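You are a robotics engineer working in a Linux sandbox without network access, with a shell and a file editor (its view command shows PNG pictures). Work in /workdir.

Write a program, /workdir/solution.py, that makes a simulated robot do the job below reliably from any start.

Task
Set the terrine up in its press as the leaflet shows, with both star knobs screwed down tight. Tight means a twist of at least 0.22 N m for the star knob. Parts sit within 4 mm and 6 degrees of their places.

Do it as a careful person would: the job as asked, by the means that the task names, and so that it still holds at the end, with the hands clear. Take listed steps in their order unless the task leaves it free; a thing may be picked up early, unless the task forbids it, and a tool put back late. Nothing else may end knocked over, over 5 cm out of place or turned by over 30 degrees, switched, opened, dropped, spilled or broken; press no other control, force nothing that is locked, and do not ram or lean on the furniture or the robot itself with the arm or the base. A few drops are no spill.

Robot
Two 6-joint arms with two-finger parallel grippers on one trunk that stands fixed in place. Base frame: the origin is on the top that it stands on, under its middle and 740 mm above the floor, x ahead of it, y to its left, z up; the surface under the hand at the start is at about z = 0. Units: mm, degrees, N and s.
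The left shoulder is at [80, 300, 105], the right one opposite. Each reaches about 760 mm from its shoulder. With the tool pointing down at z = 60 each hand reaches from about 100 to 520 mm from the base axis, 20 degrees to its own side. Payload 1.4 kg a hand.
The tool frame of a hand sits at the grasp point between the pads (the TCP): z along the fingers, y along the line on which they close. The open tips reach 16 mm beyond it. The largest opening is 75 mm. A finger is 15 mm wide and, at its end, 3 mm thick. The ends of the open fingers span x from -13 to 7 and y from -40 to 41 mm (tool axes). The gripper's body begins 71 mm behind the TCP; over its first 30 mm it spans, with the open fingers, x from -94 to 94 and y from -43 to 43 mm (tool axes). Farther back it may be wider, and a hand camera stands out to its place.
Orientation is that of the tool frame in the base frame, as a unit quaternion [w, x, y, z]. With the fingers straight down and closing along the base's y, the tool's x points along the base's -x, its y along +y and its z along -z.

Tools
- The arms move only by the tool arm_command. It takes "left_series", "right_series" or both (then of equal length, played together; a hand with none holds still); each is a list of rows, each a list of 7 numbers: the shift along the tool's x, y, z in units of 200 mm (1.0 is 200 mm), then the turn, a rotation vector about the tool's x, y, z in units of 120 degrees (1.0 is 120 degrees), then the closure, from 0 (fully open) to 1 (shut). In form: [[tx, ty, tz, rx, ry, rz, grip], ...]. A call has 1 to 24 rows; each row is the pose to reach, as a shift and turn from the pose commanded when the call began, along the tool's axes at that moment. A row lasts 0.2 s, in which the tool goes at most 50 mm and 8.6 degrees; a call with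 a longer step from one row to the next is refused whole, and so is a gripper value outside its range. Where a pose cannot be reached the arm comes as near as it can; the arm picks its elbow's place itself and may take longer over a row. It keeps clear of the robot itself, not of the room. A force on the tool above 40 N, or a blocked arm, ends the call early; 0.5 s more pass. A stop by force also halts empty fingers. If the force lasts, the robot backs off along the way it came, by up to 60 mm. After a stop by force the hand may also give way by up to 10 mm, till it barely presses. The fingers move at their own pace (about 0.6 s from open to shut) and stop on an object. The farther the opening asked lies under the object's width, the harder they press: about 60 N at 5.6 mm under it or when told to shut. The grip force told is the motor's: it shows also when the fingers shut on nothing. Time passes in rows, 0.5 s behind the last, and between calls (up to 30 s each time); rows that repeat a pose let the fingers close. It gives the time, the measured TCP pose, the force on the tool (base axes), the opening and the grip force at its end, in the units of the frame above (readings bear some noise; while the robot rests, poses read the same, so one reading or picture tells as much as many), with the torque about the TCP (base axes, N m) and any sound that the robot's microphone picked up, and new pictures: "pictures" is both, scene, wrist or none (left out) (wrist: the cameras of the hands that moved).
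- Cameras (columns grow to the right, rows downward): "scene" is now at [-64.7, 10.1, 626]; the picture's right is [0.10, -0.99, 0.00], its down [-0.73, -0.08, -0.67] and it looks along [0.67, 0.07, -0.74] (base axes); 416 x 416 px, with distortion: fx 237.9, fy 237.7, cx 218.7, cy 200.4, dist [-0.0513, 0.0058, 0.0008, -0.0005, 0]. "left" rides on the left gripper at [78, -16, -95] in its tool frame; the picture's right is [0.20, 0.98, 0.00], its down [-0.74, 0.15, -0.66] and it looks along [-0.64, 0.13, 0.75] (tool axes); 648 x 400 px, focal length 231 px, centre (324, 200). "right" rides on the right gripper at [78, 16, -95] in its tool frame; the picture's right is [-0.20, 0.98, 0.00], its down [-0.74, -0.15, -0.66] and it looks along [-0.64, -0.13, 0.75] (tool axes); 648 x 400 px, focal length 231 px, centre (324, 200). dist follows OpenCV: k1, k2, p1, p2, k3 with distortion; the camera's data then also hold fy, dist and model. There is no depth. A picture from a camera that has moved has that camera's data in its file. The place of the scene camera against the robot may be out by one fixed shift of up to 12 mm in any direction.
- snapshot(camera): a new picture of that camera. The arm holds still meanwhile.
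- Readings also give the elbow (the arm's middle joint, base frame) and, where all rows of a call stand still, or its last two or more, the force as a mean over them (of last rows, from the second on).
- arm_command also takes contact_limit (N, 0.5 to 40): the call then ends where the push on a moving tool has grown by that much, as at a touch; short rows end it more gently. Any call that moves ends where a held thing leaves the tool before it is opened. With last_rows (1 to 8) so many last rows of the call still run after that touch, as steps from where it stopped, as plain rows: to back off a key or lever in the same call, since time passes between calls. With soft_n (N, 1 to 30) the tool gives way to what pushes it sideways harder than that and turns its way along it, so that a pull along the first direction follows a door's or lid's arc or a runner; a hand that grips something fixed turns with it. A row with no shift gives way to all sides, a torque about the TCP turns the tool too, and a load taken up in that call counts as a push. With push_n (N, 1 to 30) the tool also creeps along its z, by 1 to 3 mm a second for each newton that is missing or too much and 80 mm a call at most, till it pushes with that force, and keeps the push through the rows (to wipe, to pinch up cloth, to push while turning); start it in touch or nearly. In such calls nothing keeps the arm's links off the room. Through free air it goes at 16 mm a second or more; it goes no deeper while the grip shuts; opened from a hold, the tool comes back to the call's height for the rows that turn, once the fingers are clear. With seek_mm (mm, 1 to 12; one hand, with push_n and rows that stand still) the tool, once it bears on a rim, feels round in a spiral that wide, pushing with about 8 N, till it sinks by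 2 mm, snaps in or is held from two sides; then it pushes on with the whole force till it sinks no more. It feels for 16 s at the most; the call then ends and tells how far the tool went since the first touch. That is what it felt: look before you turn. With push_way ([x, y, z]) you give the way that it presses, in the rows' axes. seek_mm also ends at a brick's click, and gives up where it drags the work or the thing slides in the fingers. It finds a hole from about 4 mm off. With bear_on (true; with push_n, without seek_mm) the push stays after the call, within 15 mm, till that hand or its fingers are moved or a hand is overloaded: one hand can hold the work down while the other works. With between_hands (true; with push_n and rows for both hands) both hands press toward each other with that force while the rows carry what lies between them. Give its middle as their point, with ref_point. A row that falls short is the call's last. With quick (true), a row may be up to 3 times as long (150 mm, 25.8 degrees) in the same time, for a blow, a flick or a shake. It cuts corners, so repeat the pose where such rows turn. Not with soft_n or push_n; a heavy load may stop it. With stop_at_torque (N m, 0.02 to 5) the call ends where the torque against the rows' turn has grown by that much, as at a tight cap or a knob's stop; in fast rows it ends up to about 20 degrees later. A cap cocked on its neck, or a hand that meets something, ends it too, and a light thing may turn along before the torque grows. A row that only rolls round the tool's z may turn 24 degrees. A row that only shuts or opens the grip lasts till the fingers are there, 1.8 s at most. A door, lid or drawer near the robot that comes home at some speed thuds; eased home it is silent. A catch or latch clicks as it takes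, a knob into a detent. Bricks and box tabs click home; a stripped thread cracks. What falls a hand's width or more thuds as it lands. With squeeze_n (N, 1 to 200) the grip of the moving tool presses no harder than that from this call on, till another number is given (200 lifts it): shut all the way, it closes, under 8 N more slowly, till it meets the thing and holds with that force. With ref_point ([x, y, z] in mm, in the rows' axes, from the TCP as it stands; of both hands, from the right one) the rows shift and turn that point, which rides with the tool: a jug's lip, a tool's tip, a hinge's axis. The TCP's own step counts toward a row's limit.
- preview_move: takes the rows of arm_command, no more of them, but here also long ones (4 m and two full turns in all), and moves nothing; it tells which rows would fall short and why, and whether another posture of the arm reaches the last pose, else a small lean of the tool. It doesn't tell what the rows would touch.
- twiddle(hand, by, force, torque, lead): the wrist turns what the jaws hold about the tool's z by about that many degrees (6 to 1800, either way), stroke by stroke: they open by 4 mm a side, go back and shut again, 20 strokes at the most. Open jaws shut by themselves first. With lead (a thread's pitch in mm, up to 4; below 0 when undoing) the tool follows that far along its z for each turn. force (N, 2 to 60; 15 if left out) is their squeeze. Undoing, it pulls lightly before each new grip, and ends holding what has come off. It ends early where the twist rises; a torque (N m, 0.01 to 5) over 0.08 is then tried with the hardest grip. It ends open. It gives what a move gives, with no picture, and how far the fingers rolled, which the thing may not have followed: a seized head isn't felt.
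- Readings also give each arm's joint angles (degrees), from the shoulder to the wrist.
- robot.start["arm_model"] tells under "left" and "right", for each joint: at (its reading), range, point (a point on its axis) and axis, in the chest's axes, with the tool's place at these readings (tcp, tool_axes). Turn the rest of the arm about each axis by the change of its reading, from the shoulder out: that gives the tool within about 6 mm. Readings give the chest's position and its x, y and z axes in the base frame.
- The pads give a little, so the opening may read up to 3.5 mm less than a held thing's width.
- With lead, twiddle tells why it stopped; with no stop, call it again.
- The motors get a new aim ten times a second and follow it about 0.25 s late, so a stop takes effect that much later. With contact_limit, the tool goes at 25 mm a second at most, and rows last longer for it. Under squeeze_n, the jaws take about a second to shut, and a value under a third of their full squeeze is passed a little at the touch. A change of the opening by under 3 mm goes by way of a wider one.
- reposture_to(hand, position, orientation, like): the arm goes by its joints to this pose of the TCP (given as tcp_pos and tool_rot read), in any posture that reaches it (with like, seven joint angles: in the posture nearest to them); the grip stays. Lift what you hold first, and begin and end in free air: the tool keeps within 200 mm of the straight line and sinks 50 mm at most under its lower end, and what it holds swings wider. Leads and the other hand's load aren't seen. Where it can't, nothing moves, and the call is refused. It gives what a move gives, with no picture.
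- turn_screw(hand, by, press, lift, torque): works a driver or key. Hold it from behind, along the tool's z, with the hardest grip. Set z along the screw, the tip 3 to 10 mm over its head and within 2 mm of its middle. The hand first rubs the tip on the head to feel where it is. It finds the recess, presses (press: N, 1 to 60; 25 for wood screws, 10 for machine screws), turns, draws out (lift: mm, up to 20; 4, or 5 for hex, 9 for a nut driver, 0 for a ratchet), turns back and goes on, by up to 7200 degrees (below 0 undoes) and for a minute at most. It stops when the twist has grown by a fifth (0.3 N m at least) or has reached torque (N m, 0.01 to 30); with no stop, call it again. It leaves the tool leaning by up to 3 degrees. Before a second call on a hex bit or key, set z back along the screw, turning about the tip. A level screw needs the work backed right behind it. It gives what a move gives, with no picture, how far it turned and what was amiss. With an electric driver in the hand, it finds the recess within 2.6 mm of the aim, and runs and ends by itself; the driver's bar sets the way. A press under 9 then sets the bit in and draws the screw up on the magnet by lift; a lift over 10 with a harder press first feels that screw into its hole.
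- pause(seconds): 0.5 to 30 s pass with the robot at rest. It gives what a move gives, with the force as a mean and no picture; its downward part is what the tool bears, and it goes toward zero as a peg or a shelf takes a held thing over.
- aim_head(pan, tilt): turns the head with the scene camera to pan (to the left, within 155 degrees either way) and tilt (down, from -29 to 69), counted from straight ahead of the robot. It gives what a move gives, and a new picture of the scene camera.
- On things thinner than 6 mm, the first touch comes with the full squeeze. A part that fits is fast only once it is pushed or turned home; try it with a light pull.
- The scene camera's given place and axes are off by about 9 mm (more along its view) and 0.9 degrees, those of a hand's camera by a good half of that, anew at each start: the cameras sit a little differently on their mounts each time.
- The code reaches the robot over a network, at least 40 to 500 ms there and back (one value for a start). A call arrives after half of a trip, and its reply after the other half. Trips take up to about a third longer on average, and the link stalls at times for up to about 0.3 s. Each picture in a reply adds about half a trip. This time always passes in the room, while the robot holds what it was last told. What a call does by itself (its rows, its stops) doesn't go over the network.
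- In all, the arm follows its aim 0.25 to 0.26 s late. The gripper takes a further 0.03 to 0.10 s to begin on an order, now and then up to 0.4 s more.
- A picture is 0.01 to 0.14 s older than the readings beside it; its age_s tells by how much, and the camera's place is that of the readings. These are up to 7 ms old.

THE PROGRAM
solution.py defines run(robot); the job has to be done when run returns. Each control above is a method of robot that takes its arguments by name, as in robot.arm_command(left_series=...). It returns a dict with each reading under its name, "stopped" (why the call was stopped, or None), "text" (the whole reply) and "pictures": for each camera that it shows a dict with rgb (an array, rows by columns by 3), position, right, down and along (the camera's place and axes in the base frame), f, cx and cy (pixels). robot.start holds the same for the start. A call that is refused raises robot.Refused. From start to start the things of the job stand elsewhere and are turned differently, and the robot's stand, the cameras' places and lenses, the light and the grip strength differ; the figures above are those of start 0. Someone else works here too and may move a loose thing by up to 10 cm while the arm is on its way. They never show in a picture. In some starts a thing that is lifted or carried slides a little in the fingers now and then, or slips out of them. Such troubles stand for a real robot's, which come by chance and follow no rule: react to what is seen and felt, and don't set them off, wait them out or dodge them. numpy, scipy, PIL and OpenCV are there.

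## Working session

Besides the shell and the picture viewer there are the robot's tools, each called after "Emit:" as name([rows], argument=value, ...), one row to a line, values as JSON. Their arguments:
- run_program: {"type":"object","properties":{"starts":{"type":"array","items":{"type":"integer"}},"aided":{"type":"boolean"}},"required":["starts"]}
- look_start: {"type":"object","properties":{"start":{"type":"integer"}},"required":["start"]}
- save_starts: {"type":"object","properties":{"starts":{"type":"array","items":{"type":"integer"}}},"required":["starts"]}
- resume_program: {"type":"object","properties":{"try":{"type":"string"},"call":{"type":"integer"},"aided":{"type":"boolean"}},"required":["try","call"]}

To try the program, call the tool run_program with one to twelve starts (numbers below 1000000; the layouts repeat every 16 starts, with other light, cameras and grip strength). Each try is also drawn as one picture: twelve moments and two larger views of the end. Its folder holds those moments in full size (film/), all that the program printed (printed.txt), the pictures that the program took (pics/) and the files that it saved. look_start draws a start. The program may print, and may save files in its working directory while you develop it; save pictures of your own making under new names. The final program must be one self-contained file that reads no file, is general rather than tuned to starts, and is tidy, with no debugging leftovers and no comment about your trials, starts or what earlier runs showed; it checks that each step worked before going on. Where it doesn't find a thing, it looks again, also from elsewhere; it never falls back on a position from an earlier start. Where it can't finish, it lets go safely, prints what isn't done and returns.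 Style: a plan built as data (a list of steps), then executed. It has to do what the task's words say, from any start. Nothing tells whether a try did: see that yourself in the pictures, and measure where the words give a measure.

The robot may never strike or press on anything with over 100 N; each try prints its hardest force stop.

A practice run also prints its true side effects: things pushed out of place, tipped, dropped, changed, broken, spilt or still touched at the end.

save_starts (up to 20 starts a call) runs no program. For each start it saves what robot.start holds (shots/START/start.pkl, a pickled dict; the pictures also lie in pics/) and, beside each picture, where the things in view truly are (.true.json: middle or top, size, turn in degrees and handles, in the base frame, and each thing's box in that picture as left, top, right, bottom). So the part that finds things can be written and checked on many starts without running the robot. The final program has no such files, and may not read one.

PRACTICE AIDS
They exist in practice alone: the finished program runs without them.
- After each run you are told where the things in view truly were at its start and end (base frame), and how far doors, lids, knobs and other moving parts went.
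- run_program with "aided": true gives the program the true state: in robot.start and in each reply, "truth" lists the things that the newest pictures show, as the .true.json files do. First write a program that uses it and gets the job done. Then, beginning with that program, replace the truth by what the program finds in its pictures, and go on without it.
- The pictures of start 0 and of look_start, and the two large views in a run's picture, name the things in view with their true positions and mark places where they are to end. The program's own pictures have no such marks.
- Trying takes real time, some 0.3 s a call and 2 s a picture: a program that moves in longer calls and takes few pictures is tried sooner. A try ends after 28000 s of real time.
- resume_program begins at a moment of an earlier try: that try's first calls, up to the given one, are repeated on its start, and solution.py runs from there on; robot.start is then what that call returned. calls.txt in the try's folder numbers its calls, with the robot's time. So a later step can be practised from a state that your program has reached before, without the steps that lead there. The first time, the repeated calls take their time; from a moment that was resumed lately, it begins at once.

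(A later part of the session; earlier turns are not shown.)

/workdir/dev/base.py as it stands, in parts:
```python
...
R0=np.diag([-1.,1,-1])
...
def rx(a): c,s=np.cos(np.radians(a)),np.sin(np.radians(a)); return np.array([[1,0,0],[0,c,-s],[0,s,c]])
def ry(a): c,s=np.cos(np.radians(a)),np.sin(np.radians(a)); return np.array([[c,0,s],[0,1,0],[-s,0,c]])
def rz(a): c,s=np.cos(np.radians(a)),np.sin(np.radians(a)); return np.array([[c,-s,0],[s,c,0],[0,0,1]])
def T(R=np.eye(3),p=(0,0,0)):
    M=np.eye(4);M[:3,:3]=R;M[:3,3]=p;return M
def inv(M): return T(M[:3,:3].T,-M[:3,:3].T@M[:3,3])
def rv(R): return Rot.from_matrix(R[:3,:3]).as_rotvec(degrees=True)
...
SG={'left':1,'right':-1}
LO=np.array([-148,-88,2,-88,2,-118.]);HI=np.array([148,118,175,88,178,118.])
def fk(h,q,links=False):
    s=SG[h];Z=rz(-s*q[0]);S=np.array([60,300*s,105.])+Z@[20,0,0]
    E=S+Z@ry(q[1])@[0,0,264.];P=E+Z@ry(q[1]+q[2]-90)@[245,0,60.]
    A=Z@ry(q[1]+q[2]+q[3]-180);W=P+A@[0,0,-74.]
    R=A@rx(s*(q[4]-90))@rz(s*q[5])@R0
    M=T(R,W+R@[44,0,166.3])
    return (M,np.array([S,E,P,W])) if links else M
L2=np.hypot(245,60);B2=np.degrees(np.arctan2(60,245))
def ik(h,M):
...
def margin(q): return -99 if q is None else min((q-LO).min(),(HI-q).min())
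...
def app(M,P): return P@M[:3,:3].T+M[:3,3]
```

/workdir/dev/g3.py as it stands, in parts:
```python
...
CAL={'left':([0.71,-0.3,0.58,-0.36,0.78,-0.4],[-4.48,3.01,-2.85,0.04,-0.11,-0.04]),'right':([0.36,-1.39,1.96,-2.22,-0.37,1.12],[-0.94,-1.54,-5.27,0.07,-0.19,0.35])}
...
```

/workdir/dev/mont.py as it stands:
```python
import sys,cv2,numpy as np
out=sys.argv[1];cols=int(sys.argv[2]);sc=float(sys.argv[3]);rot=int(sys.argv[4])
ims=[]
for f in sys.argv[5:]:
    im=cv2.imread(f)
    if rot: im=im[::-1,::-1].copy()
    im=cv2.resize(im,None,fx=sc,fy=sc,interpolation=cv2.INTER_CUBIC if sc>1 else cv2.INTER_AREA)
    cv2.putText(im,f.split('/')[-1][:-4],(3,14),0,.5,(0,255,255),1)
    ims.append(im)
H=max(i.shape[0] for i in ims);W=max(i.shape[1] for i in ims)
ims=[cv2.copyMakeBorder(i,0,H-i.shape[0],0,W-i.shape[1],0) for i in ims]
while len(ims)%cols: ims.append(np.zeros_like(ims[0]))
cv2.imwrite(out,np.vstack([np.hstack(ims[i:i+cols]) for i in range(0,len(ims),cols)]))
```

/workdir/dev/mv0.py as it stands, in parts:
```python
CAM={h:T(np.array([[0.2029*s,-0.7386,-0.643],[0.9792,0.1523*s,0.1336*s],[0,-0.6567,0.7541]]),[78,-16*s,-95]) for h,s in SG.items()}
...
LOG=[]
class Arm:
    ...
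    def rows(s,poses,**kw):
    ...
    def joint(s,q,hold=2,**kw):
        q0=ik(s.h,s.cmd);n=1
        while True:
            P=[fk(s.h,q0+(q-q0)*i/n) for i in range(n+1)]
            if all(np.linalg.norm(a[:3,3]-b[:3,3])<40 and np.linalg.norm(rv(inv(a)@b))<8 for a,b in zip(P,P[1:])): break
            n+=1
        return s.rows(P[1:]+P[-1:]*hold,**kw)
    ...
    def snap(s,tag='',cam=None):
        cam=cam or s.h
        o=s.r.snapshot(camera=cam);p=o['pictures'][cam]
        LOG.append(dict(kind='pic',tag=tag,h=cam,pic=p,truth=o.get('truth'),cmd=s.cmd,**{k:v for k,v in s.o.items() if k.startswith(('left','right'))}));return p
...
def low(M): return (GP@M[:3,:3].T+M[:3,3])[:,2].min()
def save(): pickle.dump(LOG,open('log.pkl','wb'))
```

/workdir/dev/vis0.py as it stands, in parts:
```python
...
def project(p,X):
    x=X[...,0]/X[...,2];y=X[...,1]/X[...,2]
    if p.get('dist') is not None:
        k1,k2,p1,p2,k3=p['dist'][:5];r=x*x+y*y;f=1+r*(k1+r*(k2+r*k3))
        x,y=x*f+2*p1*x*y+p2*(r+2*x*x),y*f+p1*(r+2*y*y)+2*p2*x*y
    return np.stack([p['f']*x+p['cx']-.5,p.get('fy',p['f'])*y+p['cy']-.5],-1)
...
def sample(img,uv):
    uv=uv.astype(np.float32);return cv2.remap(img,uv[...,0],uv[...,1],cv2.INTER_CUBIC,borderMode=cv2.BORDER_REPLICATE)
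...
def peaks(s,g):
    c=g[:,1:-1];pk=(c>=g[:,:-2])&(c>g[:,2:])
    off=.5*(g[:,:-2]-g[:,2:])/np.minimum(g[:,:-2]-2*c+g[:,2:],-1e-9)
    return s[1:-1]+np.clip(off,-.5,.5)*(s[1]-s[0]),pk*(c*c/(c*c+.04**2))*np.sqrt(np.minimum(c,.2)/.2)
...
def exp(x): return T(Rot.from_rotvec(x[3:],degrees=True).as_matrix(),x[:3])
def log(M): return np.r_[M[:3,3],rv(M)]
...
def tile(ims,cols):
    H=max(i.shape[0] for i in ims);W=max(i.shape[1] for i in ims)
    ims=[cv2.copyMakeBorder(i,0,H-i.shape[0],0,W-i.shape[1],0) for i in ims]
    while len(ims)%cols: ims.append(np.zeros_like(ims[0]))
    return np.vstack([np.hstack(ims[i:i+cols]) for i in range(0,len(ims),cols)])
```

View /workdir/v/a.png

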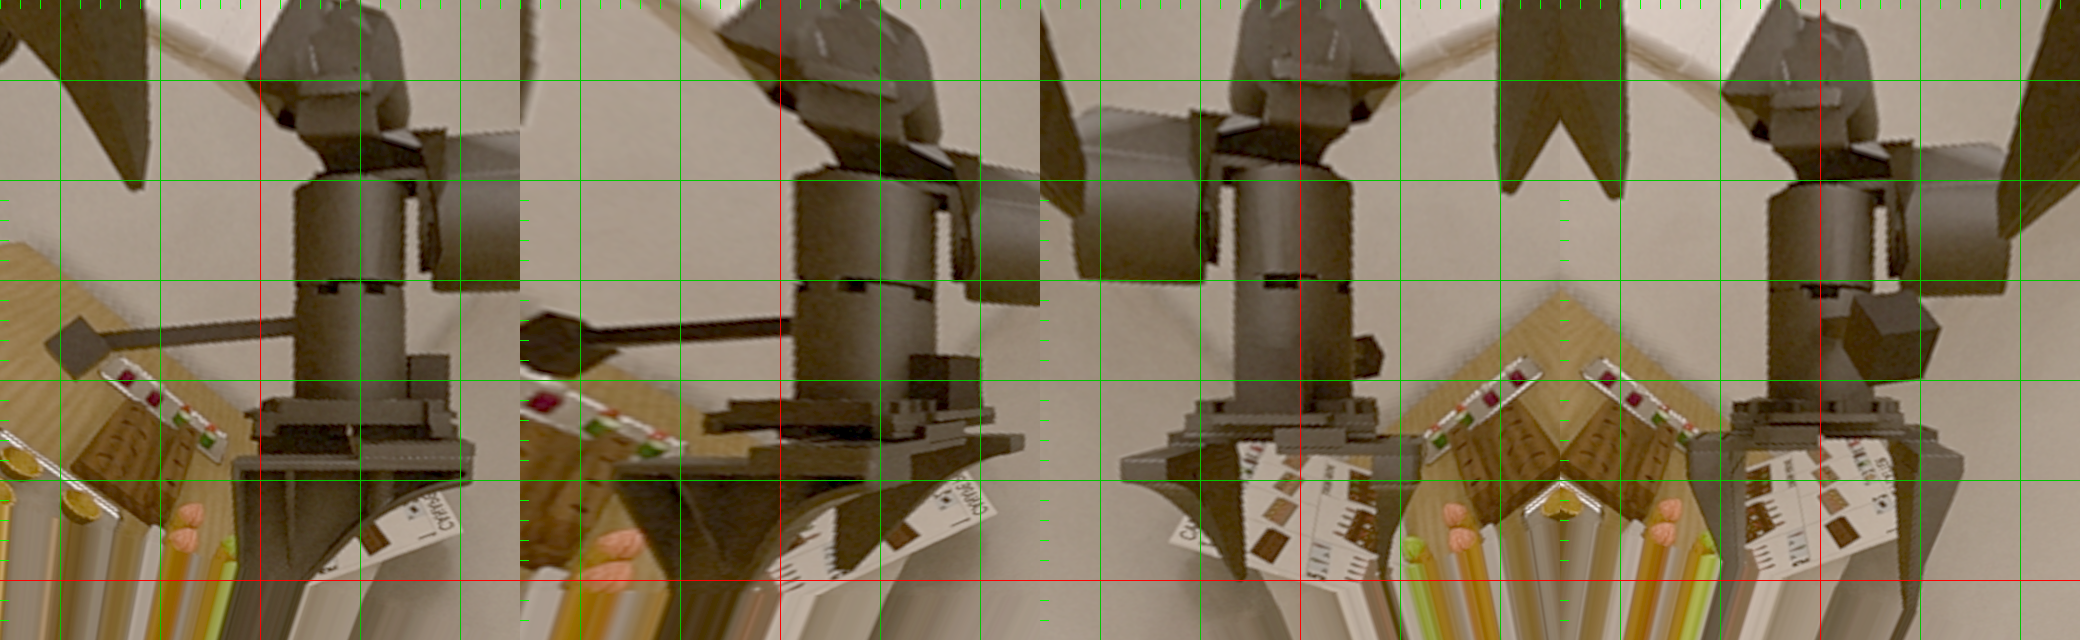

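```bash
cd /workdir/dev; cat > g5.py <<'E'
from g3 import *
from scipy.optimize import least_squares
L=[e for e in pickle.load(open('../runs/006_start0/log.pkl','rb')) if e['kind']=='pic' and e['tag']=='open']
NOM=T(np.array([[0.2029,-0.7386,-0.643],[0.9792,0.1523,0.1336],[0,-0.6567,0.7541]]),[78,-16,-95]);u,_,v=np.linalg.svd(NOM[:3,:3]);NOM[:3,:3]=u@v
def mir(e):
    p=dict(e['pic']) if 'pic' in e else dict(e)
    if e.get('h')=='right': p['rgb']=p['rgb'][:,::-1].copy()
    return p
C0=exp(np.array(CAL['left'][1]))@NOM
M=np.diag([1,-1,1,1.]);C1=M@exp(np.array(CAL['right'][1]))@M@NOM
p=L[0]['pic']
def tri(u1,u2,s):
    o=least_squares(lambda P:np.r_[project(p,app(inv(C0),P+[0,s*37.45,0]))-u1,project(p,app(inv(C0),P+[0,s*28,0]))-u2],[0,0,0.]);return o.x
A=[tri(np.array(a),np.array(b),-1) for a,b in [((219,318),(237,320)),((246,201),(265,197)),((252,167),(270,165)),((253,148),(271,151)),((247,147),(265,151)),((221,175),(243,179)),((115,244),(148,249)),((94,269),(132,273)),((147,336),(172,337))]]
B=[tri(np.array(a),np.array(b),1) for a,b in [((506,332),(480,330)),((474,275),(452,273)),((411,205),(394,204)),((389,172),(373,169)),((385,173),(369,171)),((379,186),(364,184)),((369,304),(354,301)),((329,303),(300,299)),((314,330),(287,329))]]
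V=np.array(A+B);S=np.array([-1]*9+[1]*9)
SEG=[(0,1),(1,2),(2,3),(3,4),(4,5),(5,6),(6,7),(7,8),(9,10),(10,11),(11,12),(12,13),(13,14),(14,15),(15,16),(16,17)]
def fit(views,V,Cs,freeV,it):
  for R in it:
    n=54+6*len(Cs);H=np.zeros((n,n));b=np.zeros(n);st=[]
    for p,w,k in views:
        def pts(V,C):
            W=V+np.outer(S,[0,w/2,0]);return project(p,app(inv(C),np.vstack([W[i]+(W[j]-W[i])*t for (i,j),t in zip(SEG,ts)])))
        u=project(p,app(inv(Cs[k]),V+np.outer(S,[0,w/2,0])));ts=[np.linspace(.15,.85,max(2,int(np.linalg.norm(u[i]-u[j])/4)))[:,None] for i,j in SEG]
        nr=np.vstack([np.tile([[(u[j]-u[i])[1],-(u[j]-u[i])[0]]]/np.linalg.norm(u[j]-u[i]),(len(t),1)) for (i,j),t in zip(SEG,ts)])
        uv=pts(V,Cs[k]);s=np.arange(-R,R+.1,.5);g=cv2.GaussianBlur(p['rgb'].astype(np.float32).mean(2),(0,0),.6)
        I=sample(g,uv[:,None]+nr[:,None]*s[None,:,None]);d=np.maximum(np.gradient(I,axis=1)*sgn,0)*(I<110)/100;pos,wt=peaks(s,d)
        wt=wt*np.exp(-pos**2/2/(R/2.5)**2);j=wt.argmax(1);r=pos[np.arange(len(j)),j];wt=wt.max(1)
        J=np.zeros((len(r),n))
        if freeV:
            for a in range(54): J[:,a]=((pts(V+np.eye(54)[a].reshape(18,3)*.01,Cs[k])-uv)*nr).sum(1)/.01
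        for a in range(6): J[:,54+6*k+a]=((pts(V,Cs[k]@exp(np.eye(6)[a]*.01))-uv)*nr).sum(1)/.01
        H+=J.T@(J*wt[:,None]);b+=J.T@(wt*r);st.append((round(float(wt.mean()),2),round(float(np.sqrt((wt*r*r).sum()/wt.sum())),2)))
    H[:54,:54]+=np.eye(54)*.5;H[54:,54:]+=np.eye(n-54)*.05
    if freeV: H[54:57,54:57]+=np.eye(3)*1e4;H[57:60,57:60]+=np.eye(3)*30
    x=np.linalg.solve(H,b);V=V+x[:54].reshape(18,3);Cs=[C@exp(x[54+6*k:60+6*k]) for k,C in enumerate(Cs)]
  return V,Cs,st
sgn=1
views=[(mir(e),e[e['h']+'_gripper_width'],int(e['h']=='right')) for e in L if e[e['h']+'_gripper_width']>15]
V,Cs,st=fit(views,V,[C0,C1],False,[10,8,6,4])
V,Cs,st=fit(views,V,Cs,True,[5,5,4,4,3,3,2,2,2,2]);print(st);print(V)
for C,D in zip(Cs,(C0,C1)): print('mount',log(C@inv(NOM)),'calib',log(D@inv(NOM)))
out=[]
for i in range(16):
    s=pickle.load(open(f'../shots/{i}/start.pkl','rb'))
    for h in SG:
        p=mir(dict(pic=s['pictures'][h],h=h));_,C,st=fit([(p,s[h+'_gripper_width'],0)],V,[NOM],False,[30,25,20,15,10,8,6,4,3,2,2]);out.append(np.r_[C[0][:3,3]-NOM[:3,3],rv(C[0]@inv(NOM)),st[0]])
out=np.array(out);print(out[:8]);print(out[:,6:].T);print(out.mean(0),out.std(0))
pickle.dump((V,Cs,out),open('g5.pkl','wb'))
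E
python3 g5.py
```

```text
[(0.01, 0.49), (0.02, 0.39), (0.01, 0.51), (0.03, 0.25), (0.02, 0.54), (0.02, 0.46), (0.02, 0.52), (0.04, 0.37)]
[[-65.49  -5.09 -45.6 ]
 [-13.52  -4.25  -3.72]
 [ -2.99  -0.62  11.88]
 [  7.25  -0.71  12.75]
 [  5.4   -4.05  12.28]
 [ 10.39  -4.42 -12.46]
 [  5.21 -25.59 -53.12]
 [  6.13 -25.7  -62.99]
 [-41.58 -24.92 -61.6 ]
 [  5.25  23.21 -69.55]
 [  6.08  23.09 -48.71]
 [  1.49  10.45  -7.01]
 [  9.54  -0.24   9.09]
 [  6.85  -1.31  11.05]
 [ -3.54   1.36  12.95]
 [-55.22   6.65 -34.25]
 [  4.1  -34.76 -65.13]
 [-11.79 -36.11 -71.35]]
mount [-1.22  3.18 -3.84 -0.65  2.39 -0.52] calib [-4.48  3.01 -2.85  0.04 -0.11 -0.04]
mount [ 6.91 -1.26 -3.96  2.23  6.21 -2.61] calib [-0.94  1.54 -5.27 -0.07 -0.19 -0.35]
[[  6.31  11.55   6.76  -0.89  -2.95   7.1    0.02   0.52]
 [-21.42   9.34 -33.99   7.95  17.09  -0.98   0.05   0.52]
 [-10.45 -10.3  -19.    -3.88   8.67  -5.68   0.06   0.52]
 [-26.68  -2.14 -38.93  -1.1   20.46   1.35   0.06   0.72]
 [  0.15  -6.36   0.66  -4.66  -1.11  -4.11   0.04   0.56]
 [-40.09  -1.65 -58.95  -0.39  32.     3.76   0.08   0.45]
 [-10.99 -27.58  -3.07  -7.61   3.85 -10.01   0.05   0.63]
 [-15.87 -16.1  -14.46 -10.12   9.59  -2.92   0.04   0.58]]
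[[0.02 0.05 0.06 0.06 0.04 0.08 0.05 0.04 0.02 0.03 0.04 0.08 0.07 0.03 0.03 0.04 0.04 0.02 0.08 0.07 0.04 0.05 0.04 0.04 0.06 0.04 0.01 0.04 0.04 0.04 0.03 0.07]
 [0.52 0.52 0.52 0.72 0.56 0.45 0.63 0.58 0.35 0.51 0.62 0.47 0.55 0.67 0.49 0.51 0.67 0.78 0.51 0.47 0.67 0.68 0.71 0.53 0.51 0.59 0.58 0.55 0.52 0.47 0.59 0.52]]
[ -9.73 -13.17  -8.84  -4.23   5.02  -5.33   0.05   0.56] [10.73 17.46 16.26  5.42  8.97  7.97  0.02  0.09]
```

```bash
cd /workdir/dev; sed -i 's/^sgn=1/sgn=-1/' g5.py; python3 g5.py
```

```text
[(0.93, 0.26), (0.94, 0.23), (0.91, 0.25), (0.82, 0.28), (0.84, 0.27), (0.85, 0.26), (0.86, 0.26), (0.79, 0.26)]
[[-61.44  -3.62 -50.2 ]
 [-16.78  -0.47  -0.35]
 [ -2.16  -0.04  12.51]
 [  6.47  -0.35  14.39]
 [  6.66  -2.75  14.73]
 [  7.05  -7.51 -13.07]
 [  6.92 -25.25 -55.24]
 [  6.75 -25.31 -63.06]
 [-41.59 -24.98 -63.1 ]
 [  5.3   24.22 -69.56]
 [  6.12  23.55 -50.12]
 [  6.78   7.37 -12.61]
 [  6.94   2.64  14.53]
 [  5.63   0.37  15.02]
 [ -6.98  -0.14  11.63]
 [-50.03   2.18 -37.74]
 [  7.97 -35.47 -65.38]
 [-13.44 -35.88 -66.01]]
mount [-4.28  2.99 -2.84 -0.03  0.08 -0.13] calib [-4.48  3.01 -2.85  0.04 -0.11 -0.04]
mount [-0.47  2.37 -1.96 -0.18  0.19  0.18] calib [-0.94  1.54 -5.27 -0.07 -0.19 -0.35]
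[[-4.56  2.99 -3.07 -0.06  0.08  0.01  0.79  0.3 ]
 [-0.53  2.67 -2.67 -0.05  0.04  0.29  0.75  0.26]
 [ 2.69 -4.4   2.9   0.04  0.32 -0.03  0.84  0.29]
 [-5.67  1.42  6.53  0.47  0.75  0.33  0.69  0.29]
 [ 2.64  0.02 -8.4   0.01  0.2   0.26  0.81  0.25]
 [-5.1  -0.54  1.27  0.99  0.18 -0.11  0.7   0.25]
 [ 3.6  -5.02 -0.25  0.15  0.22 -0.04  0.88  0.25]
 [ 0.06 -3.11 -3.95  0.11  0.29  0.58  0.8   0.32]]
[[0.79 0.75 0.84 0.69 0.81 0.7  0.88 0.8  0.83 0.86 0.75 0.71 0.81 0.74 0.81 0.85 0.86 0.72 0.84 0.76 0.74 0.79 0.82 0.81 0.82 0.73 0.68 0.85 0.84 0.74 0.77 0.81]
 [0.3  0.26 0.29 0.29 0.25 0.25 0.25 0.32 0.31 0.26 0.4  0.31 0.25 0.29 0.25 0.26 0.26 0.35 0.3  0.35 0.29 0.34 0.3  0.27 0.31 0.25 0.26 0.28 0.32 0.29 0.27 0.32]]
[ 0.46 -1.07 -1.39 -0.06  0.38  0.22  0.79  0.29] [4.49 2.57 3.92 0.34 0.3  0.29 0.05 0.04]
```

```bash
cd /workdir/dev; cat > reach.py <<'E'
from base import *
import json,glob
def ikv(h,M):
    s=SG[h];R=M[...,:3,:3];W=M[...,:3,3]-R@np.array([44,0,166.3])-[60,300*s,105]
    psi=np.arctan2(W[...,1],W[...,0]);c,n=np.cos(psi)[...,None],np.sin(psi)[...,None];Q=R*[-1,1,-1]
    L0=c*Q[...,0,:]+n*Q[...,1,:];L1=-n*Q[...,0,:]+c*Q[...,1,:]
    phi=np.arctan2(L0[...,2],Q[...,2,2]);al=np.arcsin(np.clip(-L1[...,2],-1,1));ga=np.arctan2(L1[...,0],L1[...,1])
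    r=np.hypot(W[...,0],W[...,1])-20+74*np.sin(phi);z=W[...,2]+74*np.cos(phi);d=np.hypot(r,z)
    q2=np.arctan2(r,z)-np.arccos(np.clip((264**2+d*d-L2*L2)/(2*264*d),-1,1));q3=np.arccos(np.clip((d*d-264**2-L2*L2)/(2*264*L2),-1,1))+np.radians(B2)
    q=np.degrees(np.stack([-s*psi,q2,q3,phi+np.pi-q2-q3,np.pi/2+s*al,s*ga],-1))
    m=np.minimum(np.minimum(q-LO,HI-q).min(-1),np.minimum((264+L2-8-d)/2,(np.hypot(W[...,0],W[...,1])-70)/5))
    return q,m
def layouts():
    out=[]
    for i in range(16):
        th={}
        for f in glob.glob(f'../shots/{i}/pics/*.true.json'):
            for t in json.load(open(f))['things']: th[(t['name'],tuple(t['centre']))]=t
        out.append(list(th.values()))
    return out
PT=np.array([[7,0,16],[-2,0,14],[-17,0,0],[-50,0,-38],[-94,0,-56],[-94,0,-90],[95,0,-92],[108,0,-105],[100,0,-128]],float)
def G(x,y,z,az,t): return T(rz(az)@ry(-t)@R0,[x,y,z])
TS=range(-60,61,5)
fam={'drip tray':([G(x,s*41,21,a,t) for x in (-30,0,30) for s in (-1,1) for a in (0,180) for t in TS],10),
 'terrine mould':([G(0,0,45,a,t) for a in (0,180) for t in TS],13),
 'pressing plate':([G(0,0,30,a,t) for a in (0,180,90,270) for t in TS],58),
 'bridge bar':([G(0,0,17,a,t) for a in (0,180) for t in TS],110)}
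if __name__=='__main__':
 for i,lay in enumerate(layouts()):
    P=[t for t in lay if t['name']=='terrine press'][0];W=T(rz(P['yaw']),[*P['centre'][:2],0]);o=[]
    for name,(Gs,z) in fam.items():
        Gs=np.array(Gs);tl=np.degrees(np.arccos(-Gs[:,2,2]));t=[t for t in lay if t['name']==name][0];O=T(rz(t['yaw']),[*t['centre'][:2],0]);r=[]
        fl=(Gs[:,2,:3]@PT.T+Gs[:,2,3:]).min(1)>-1.5
        fl&=(Gs[:,2,:3]@PT[4:].T+Gs[:,2,3:]).min(1)>8
        for h in SG:
            pk=fl&(ikv(h,O@Gs)[1]>2)&(ikv(h,T(p=[0,0,30])@O@Gs)[1]>2)
            pl=np.any([(ikv(h,W@T(rz(f),[0,0,z])@Gs)[1]>2)&(ikv(h,W@T(rz(f),[0,0,z+35])@Gs)[1]>2) for f in (0,180)],0)
            f=lambda m:'%d'%round(tl[m].min()) if m.any() else '-'
            r.append(f(pk)+'/'+f(pl)+'/'+f(pk&pl))
        o.append(name.split()[-1]+' '+' '.join(r))
    k=[]
    for x in (-118.5,118.5):
        c=app(W,np.array([x,0,0]));h=min(SG,key=lambda h:np.hypot(c[0]-60,c[1]-300*SG[h]));r=np.hypot(c[0]-60,c[1]-300*SG[h])
        for t in range(0,61,5):
            n=sum(ikv(h,G(c[0],c[1],160,a,t))[1]>2 and ikv(h,G(c[0],c[1],135,a,t))[1]>2 for a in range(0,360,5))*5
            if n>=80: break
        k.append('%s r%d t%d/%d'%(h[0],r,t,n))
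    print(i,' | '.join(o),'|',k)
E
python3 reach.py
```

```text
0 tray 0/0/0 -/0/- | mould 20/5/20 -/10/- | plate -/10/- 15/15/20 | bar -/15/- 20/20/40 | ['l r344 t5/170', 'l r524 t40/90']
1 tray 0/45/45 0/0/0 | mould 30/55/55 -/0/- | plate -/60/- 25/0/35 | bar 35/-/- 0/-/- | ['r r406 t15/120', 'r r440 t20/110']
2 tray 0/0/0 -/0/- | mould 0/0/0 -/10/- | plate -/5/- 15/15/15 | bar 0/15/15 0/20/20 | ['l r346 t5/165', 'r r368 t10/145']
3 tray 0/0/0 30/30/- | mould 25/5/25 -/50/- | plate -/10/- 10/50/50 | bar 0/25/40 0/60/- | ['r r510 t35/85', 'l r436 t20/110']
4 tray 0/0/0 40/0/40 | mould -/20/- -/0/- | plate -/25/- 15/5/25 | bar 0/35/35 0/15/15 | ['l r416 t15/110', 'r r350 t5/145']
5 tray 0/0/0 -/0/- | mould 45/0/45 -/0/- | plate -/0/- 20/0/30 | bar 0/10/10 25/5/25 | ['r r454 t20/95', 'r r275 t0/250']
6 tray 0/0/0 -/15/- | mould 25/0/25 -/30/- | plate 50/0/50 0/30/30 | bar 0/0/0 5/35/35 | ['l r326 t0/105', 'l r371 t10/140']
7 tray 0/0/0 -/5/- | mould 0/20/20 -/30/- | plate -/20/- 0/30/30 | bar 0/20/35 0/40/40 | ['r r446 t20/100', 'l r429 t15/90']
8 tray 0/0/0 -/0/- | mould 25/0/25 -/30/- | plate -/0/- 0/30/30 | bar 0/10/10 0/50/- | ['l r512 t35/80', 'l r281 t0/245']
9 tray 0/0/0 -/0/- | mould 0/0/0 -/20/- | plate 40/0/40 0/10/10 | bar 0/5/5 0/30/30 | ['l r257 t0/250', 'r r394 t10/95']
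10 tray 0/0/0 45/0/45 | mould 0/-/- -/0/- | plate -/25/- 0/0/0 | bar 0/-/- 25/0/25 | ['r r395 t10/95', 'r r168 t0/130']
11 tray 0/0/0 -/0/- | mould -/5/- -/0/- | plate -/10/- 0/0/0 | bar 0/20/20 0/10/10 | ['l r354 t5/130', 'r r289 t0/245']
12 tray 0/0/0 -/10/- | mould 0/0/0 -/25/- | plate -/0/- 0/30/30 | bar 0/10/10 0/40/40 | ['l r361 t10/155', 'r r430 t15/85']
13 tray 0/30/30 0/0/0 | mould 30/45/50 -/0/- | plate -/50/- 0/0/0 | bar 15/55/- 0/0/0 | ['r r412 t15/115', 'r r304 t0/200']
14 tray 0/0/0 35/0/35 | mould 0/0/0 -/0/- | plate 20/0/20 0/10/10 | bar 15/5/15 0/20/20 | ['l r233 t0/255', 'l r423 t15/100']
15 tray 0/25/25 15/0/15 | mould 10/40/40 -/0/- | plate -/40/- 0/0/0 | bar 0/50/- 0/5/5 | ['r r419 t15/105', 'r r332 t0/90']
```

```bash
cd /workdir; python3 dev/mont.py v/a.png 3 1.5 0 runs/003_start0/pics/00{8,7,9}_scene.png; cd dev; python3 - <<'E'
from reach import *
for i,l in enumerate(layouts()):
    print(i,[(t['name'][:12],t['centre'][:2],t['yaw'],t['size']) if i<2 else (t['name'][:7],t['centre'][:2]) for t in l if 'leaflet' in t['name'] or t['name'] in('cone stand','pastry tray')])
print(set(t['name'] for l in layouts() for t in l))
E
```

```text
0 [('pastry tray', [317.0, -527.0], -90.0, [185.0, 185.0, 11.0]), ('cone stand', [495.0, -550.0], -90.0, [110.0, 110.0, 30.0])]
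1 [('pastry tray', [317.0, -727.0], -90.0, [185.0, 185.0, 11.0])]
2 [('pastry ', [317.0, -427.0]), ('cone st', [495.0, -450.0])]
3 [('pastry ', [317.0, -427.0]), ('cone st', [495.0, -450.0])]
4 [('pastry ', [317.0, -577.0]), ('cone st', [495.0, -600.0])]
5 [('pastry ', [317.0, -377.0])]
6 [('cone st', [445.0, -400.0])]
7 [('pastry ', [317.0, -427.0]), ('cone st', [495.0, -450.0])]
8 [('pastry ', [317.0, -427.0]), ('cone st', [495.0, -450.0])]
9 [('cone st', [395.0, -400.0])]
10 [('pastry ', [317.0, -527.0]), ('cone st', [495.0, -550.0])]
11 [('cone st', [445.0, -550.0]), ('pastry ', [267.0, -527.0])]
12 [('pastry ', [317.0, -427.0]), ('cone st', [495.0, -450.0])]
13 [('terrine', [680.0, -147.0])]
14 [('cone st', [445.0, -500.0]), ('pastry ', [267.0, -477.0])]
15 [('terrine', [683.0, -168.0]), ('pastry ', [317.0, -627.0])]
{'bridge bar', 'drying block', 'pump spout', 'tart shell', 'avocado cone', 'terrine press leaflet', 'pressing plate', 'salmon cone', 'terrine press', 'pusher block', 'drip tray', 'pastry tray', 'cone stand', 'terrine mould', 'star knob'}
```

View /workdir/v/a.png

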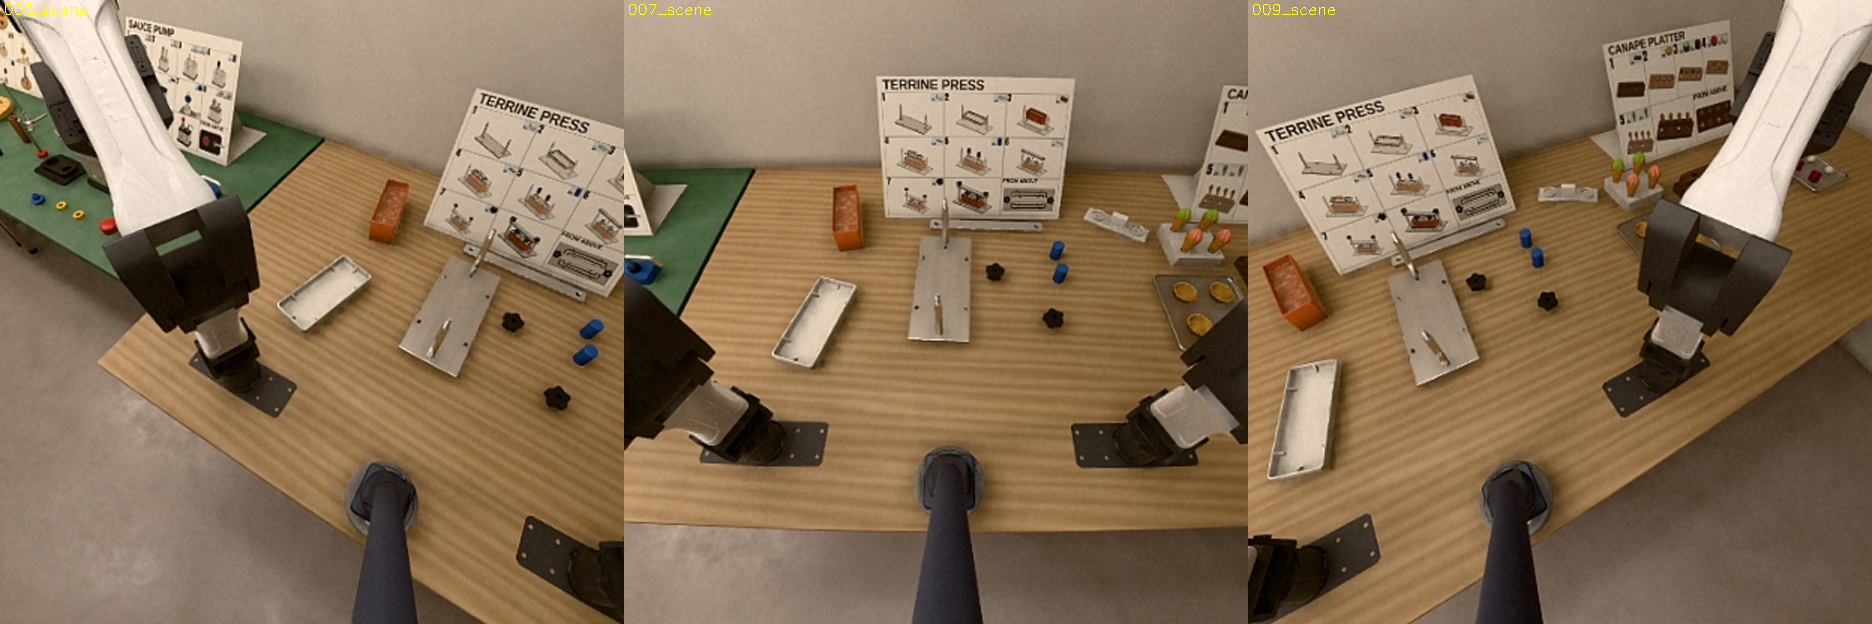

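```bash
cd /workdir; cat > dev/e3.py <<'E'
def views(h,tgt,n,rng,dist,zmin):
    out=[]
    for i in range(200000):
        az=rng.uniform(-180,180);R=rz(az)@ry(-rng.uniform(-30,50))@rx(rng.uniform(-35,35))@R0
        ray=(T(R)@CAM[h])[:3,:3]@[rng.uniform(-.5,.5),rng.uniform(-.55,-.3),1];ray/=np.linalg.norm(ray)
        M=T(R,np.array(tgt)-ray*rng.uniform(*dist)-R@CAM[h][:3,3])
        q=ik(h,M)
        if margin(q)>4 and low(M)>zmin and abs(q[0])<100 and M[0,3]<500 and q[1]>-35: out.append(q)
        if len(out)==n*15: break
    out=np.array(out);pick=[0]
    while len(pick)<n: pick.append(np.min([np.linalg.norm((out-out[k])*[1,2,2,1.5,1,.4],axis=1) for k in pick],0).argmax())
    return sorted(out[pick],key=lambda q:q[5])
def safe(A,q,zmin):
    q0=ik(A.h,A.cmd)
    if min(low(fk(A.h,q0+(q-q0)*t)) for t in np.linspace(0,1,20))<zmin-3:
        for a in (q0,q):
            b=a.copy();b[1]=10;b[2]=65;b[3]=65;b[4]=90;A.joint(b,hold=0)
    A.joint(q)
def run(robot):
    rng=np.random.default_rng(0)
    A={h:Arm(robot,h) for h in SG}
    tr={t['name']:t for t in robot.start['truth']}
    park=np.array([-115,15,65,80,90,0.])
    for h in SG:
        A[h].joint(np.array([0,5,65,70,90,0.]));A[h].joint(park)
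    for pan in (0,30,-30):
        o=robot.aim_head(pan=pan,tilt=52);LOG.append(dict(kind='pic',tag='scene',h='scene',pic=o['pictures']['scene'],truth=o.get('truth')))
    for h in SG:
        a=A[h];a.joint(np.array([0,10,65,65,90,0.]))
        c=np.array(tr['terrine press']['centre']);c[2]=30
        for q in views(h,c,18,rng,(240,400),165):
            safe(a,q,160);a.snap('terrine press')
        safe(a,np.array([0,10,65,65,90,0.]),160)
        for q in ([0,25,65,75,90,0.],[10,-10,100,75,80,60.]):
            q=np.array(q);a.joint(q);LOG.append(dict(kind='mark'))
            for s in [.25]*7+[-.25]*10+[2,2,.15,.15,-3,-3,-.15]:
                q=q+s;a.rows([fk(h,q)])
            a.rows([fk(h,q)]*3);LOG.append(dict(kind='mark'))
        a.joint(np.array([0,10,65,65,90,0.]));a.joint(park)
    save()
E
cat dev/base.py dev/mv0.py dev/e3.py > solution.py
```

```text
(no output)
```

Emit:
run_program(starts=[6,9,11], aided=true)

```text
start 6: the program crashed; ended at 111 s after 68 calls; force stops 0; side effects: none; picture: runs/007_start6/film.png
truly, at the start (base frame, mm): terrine press middle [352.0, 148.0, 67.0], turned -106.0 degrees; drip tray middle [195.0, 441.0, 10.0], turned 96.0 degrees; terrine mould middle [577.0, 431.0, 30.0], turned -157.0 degrees; pressing plate middle [463.0, -209.0, 18.0], turned 125.0 degrees; bridge bar middle [205.0, 126.0, 6.0], turned -95.0 degrees; pusher block middle [77.0, -23.0, 20.0], turned -50.0 degrees; pusher block middle [367.0, -55.0, 20.0], turned 45.0 degrees; star knob middle [116.0, 113.0, 12.0], turned 179.0 degrees; star knob middle [343.0, -186.0, 12.0], turned 11.0 degrees; salmon cone middle [413.0, -368.0, 49.0], turned 90.0 degrees; avocado cone middle [477.0, -368.0, 49.0], turned 90.0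 degrees; tart shell middle [307.0, -337.0, 12.0], turned 124.0 degrees; salmon cone middle [413.0, -432.0, 49.0], turned 90.0 degrees; cone stand middle [445.0, -400.0, 15.0], turned -90.0 degrees; avocado cone middle [477.0, -432.0, 49.0], turned 90.0 degrees; tart shell middle [307.0, -417.0, 12.0], turned 141.0 degrees
truly, at the end (base frame, mm): terrine press middle [352.0, 148.0, 67.0], turned -106.0 degrees; drip tray middle [195.0, 441.0, 10.0], turned 96.0 degrees; terrine mould middle [577.0, 431.0, 30.0], turned -157.0 degrees; pressing plate middle [463.0, -209.0, 18.0], turned 125.0 degrees; bridge bar middle [205.0, 126.0, 6.0], turned -95.0 degrees; pusher block middle [77.0, -23.0, 20.0], turned -50.0 degrees; pusher block middle [367.0, -55.0, 20.0], turned 45.0 degrees; star knob middle [116.0, 113.0, 12.0], turned 179.0 degrees; star knob middle [343.0, -186.0, 12.0], turned 11.0 degrees; terrine press leaflet middle [595.0, 133.0, 133.0], turned -83.0 degrees; tart shell middle [227.0, -417.0, 12.0], turned 107.0 degrees; tart shell middle [227.0, -337.0, 12.0], turned 90.0 degrees
Traceback (most recent call last):
  File "solution.py", line 114, in run
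    q=q+s;a.rows([fk(h,q)])
          ~~~~~~^^^^^^^^^^^
  File "solution.py", line 55, in rows
    s.o=o=s.r.arm_command(**{s.h+'_series':[[float(x) for x in r] for r in rows]},**kw)
          ~~~~~~~~~~~~~~~^^^^^^^^^^^^^^^^^^^^^^^^^^^^^^^^^^^^^^^^^^^^^^^^^^^^^^^^^^^^^^
Refused: row 1 steps farther than a row can; nothing moved

start 9: the program crashed; ended at 114 s after 70 calls; force stops 0; side effects: none; picture: runs/007_start9/film.png
truly, at the start (base frame, mm): terrine press middle [313.0, 117.0, 67.0], turned -88.0 degrees; drip tray middle [232.0, 411.0, 10.0], turned -1.0 degrees; terrine mould middle [421.0, 465.0, 30.0], turned 97.0 degrees; pressing plate middle [398.0, -177.0, 18.0], turned -91.0 degrees; bridge bar middle [127.0, 98.0, 6.0], turned -67.0 degrees; pusher block middle [336.0, -85.0, 20.0], turned 135.0 degrees; pusher block middle [153.0, -232.0, 20.0], turned 118.0 degrees; star knob middle [74.0, -89.0, 12.0], turned 32.0 degrees; star knob middle [258.0, -140.0, 12.0], turned 58.0 degrees; avocado cone middle [427.0, -368.0, 49.0], turned 90.0 degrees; salmon cone middle [363.0, -368.0, 49.0], turned 90.0 degrees; cone stand middle [395.0, -400.0, 15.0], turned -90.0 degrees; avocado cone middle [427.0, -432.0, 49.0], turned 90.0 degrees; salmon cone middle [363.0, -432.0, 49.0], turned 90.0 degrees; tart shell middle [257.0, -337.0, 12.0], turned 124.0 degrees; tart shell middle [257.0, -417.0, 12.0], turned 141.0 degrees
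truly, at the end (base frame, mm): terrine press middle [313.0, 117.0, 67.0], turned -88.0 degrees; drip tray middle [232.0, 411.0, 10.0], turned -1.0 degrees; terrine mould middle [421.0, 465.0, 30.0], turned 97.0 degrees; pressing plate middle [398.0, -177.0, 18.0], turned -91.0 degrees; bridge bar middle [127.0, 98.0, 6.0], turned -67.0 degrees; pusher block middle [336.0, -85.0, 20.0], turned 135.0 degrees; pusher block middle [153.0, -232.0, 20.0], turned 118.0 degrees; star knob middle [74.0, -89.0, 12.0], turned 32.0 degrees; star knob middle [258.0, -140.0, 12.0], turned 58.0 degrees; terrine press leaflet middle [556.0, 76.0, 133.0], turned -84.0 degrees; tart shell middle [177.0, -417.0, 12.0], turned 107.0 degrees; canape platter middle [290.0, -650.0, 24.0], turned -90.0 degrees; tart shell middle [177.0, -337.0, 12.0], turned 90.0 degrees
Traceback (most recent call last):
  File "solution.py", line 114, in run
    q=q+s;a.rows([fk(h,q)])
          ~~~~~~^^^^^^^^^^^
  File "solution.py", line 55, in rows
    s.o=o=s.r.arm_command(**{s.h+'_series':[[float(x) for x in r] for r in rows]},**kw)
          ~~~~~~~~~~~~~~~^^^^^^^^^^^^^^^^^^^^^^^^^^^^^^^^^^^^^^^^^^^^^^^^^^^^^^^^^^^^^^
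Refused: row 1 steps farther than a row can; nothing moved

start 11: the program crashed; ended at 91 s after 68 calls; force stops 0; side effects: none; picture: runs/007_start11/film.png
truly, at the start (base frame, mm): terrine press middle [322.0, -58.0, 67.0], turned -90.0 degrees; drip tray middle [326.0, 310.0, 10.0], turned -73.0 degrees; terrine mould middle [557.0, 285.0, 30.0], turned -93.0 degrees; pressing plate middle [442.0, -367.0, 18.0], turned -78.0 degrees; bridge bar middle [162.0, 43.0, 6.0], turned 92.0 degrees; pusher block middle [339.0, -258.0, 20.0], turned -24.0 degrees; pusher block middle [459.0, -76.0, 20.0], turned 101.0 degrees; star knob middle [465.0, -134.0, 12.0], turned 119.0 degrees; star knob middle [357.0, -359.0, 12.0], turned -98.0 degrees; salmon cone middle [413.0, -518.0, 49.0], turned 90.0 degrees; tart shell middle [307.0, -487.0, 12.0], turned 124.0 degrees; avocado cone middle [477.0, -518.0, 49.0], turned 90.0 degrees; cone stand middle [445.0, -550.0, 15.0], turned -90.0 degrees; pastry tray middle [267.0, -527.0, 6.0], turned -90.0 degrees; salmon cone middle [413.0, -582.0, 49.0], turned 90.0 degrees; avocado cone middle [477.0, -582.0, 49.0], turned 90.0 degrees
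truly, at the end (base frame, mm): terrine press middle [322.0, -58.0, 67.0], turned -90.0 degrees; drip tray middle [326.0, 310.0, 10.0], turned -73.0 degrees; terrine mould middle [557.0, 285.0, 30.0], turned -93.0 degrees; pressing plate middle [442.0, -367.0, 18.0], turned -78.0 degrees; bridge bar middle [162.0, 43.0, 6.0], turned 92.0 degrees; pusher block middle [339.0, -258.0, 20.0], turned -24.0 degrees; pusher block middle [459.0, -76.0, 20.0], turned 101.0 degrees; star knob middle [465.0, -134.0, 12.0], turned 119.0 degrees; star knob middle [357.0, -359.0, 12.0], turned -98.0 degrees; tart shell middle [227.0, -567.0, 12.0], turned 107.0 degrees; terrine press leaflet middle [625.0, -70.0, 133.0], turned -89.0 degrees; tart shell middle [227.0, -487.0, 12.0], turned 90.0 degrees; pastry tray middle [267.0, -527.0, 6.0], turned -90.0 degrees
Traceback (most recent call last):
  File "solution.py", line 114, in run
    q=q+s;a.rows([fk(h,q)])
          ~~~~~~^^^^^^^^^^^
  File "solution.py", line 55, in rows
    s.o=o=s.r.arm_command(**{s.h+'_series':[[float(x) for x in r] for r in rows]},**kw)
          ~~~~~~~~~~~~~~~^^^^^^^^^^^^^^^^^^^^^^^^^^^^^^^^^^^^^^^^^^^^^^^^^^^^^^^^^^^^^^
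Refused: row 1 steps farther than a row can; nothing moved
```

```bash
cd /workdir/dev; ls ../runs; python3 - <<'E'
from base import *
import glob
for f in sorted(glob.glob('../runs/*_start6/log.pkl')):
    L=pickle.load(open(f,'rb'));mk=[i for i,e in enumerate(L) if e['kind']=='mark']
    for a,b in list(zip(mk[::2],mk[1::2]))[:2]:
        q0=L[a-1]['qc']
        for e in L[a-1:b]:
            if e['kind']=='move': print(round((e['qc']-q0)[0],2),(e['q']-q0).round(1),(e['qc']-e['q']).round(1),e['f'])
        print()
E
```

```text
002_start0
003_start0
004_start0
005_start0
006_start0
007_start11
007_start6
007_start9
```

```bash
cd /workdir; sed -i 's/\[2,2,.15,.15,-3,-3,-.15\]/[1.5,1.5,.15,.15,-1.8,-1.8,-.15]/; s/^def run(robot):/def run(robot):\n    try: main(robot)\n    finally: save()\ndef main(robot):/' dev/e3.py; cat dev/base.py dev/mv0.py dev/e3.py > solution.py
```

```text
(no output)
```

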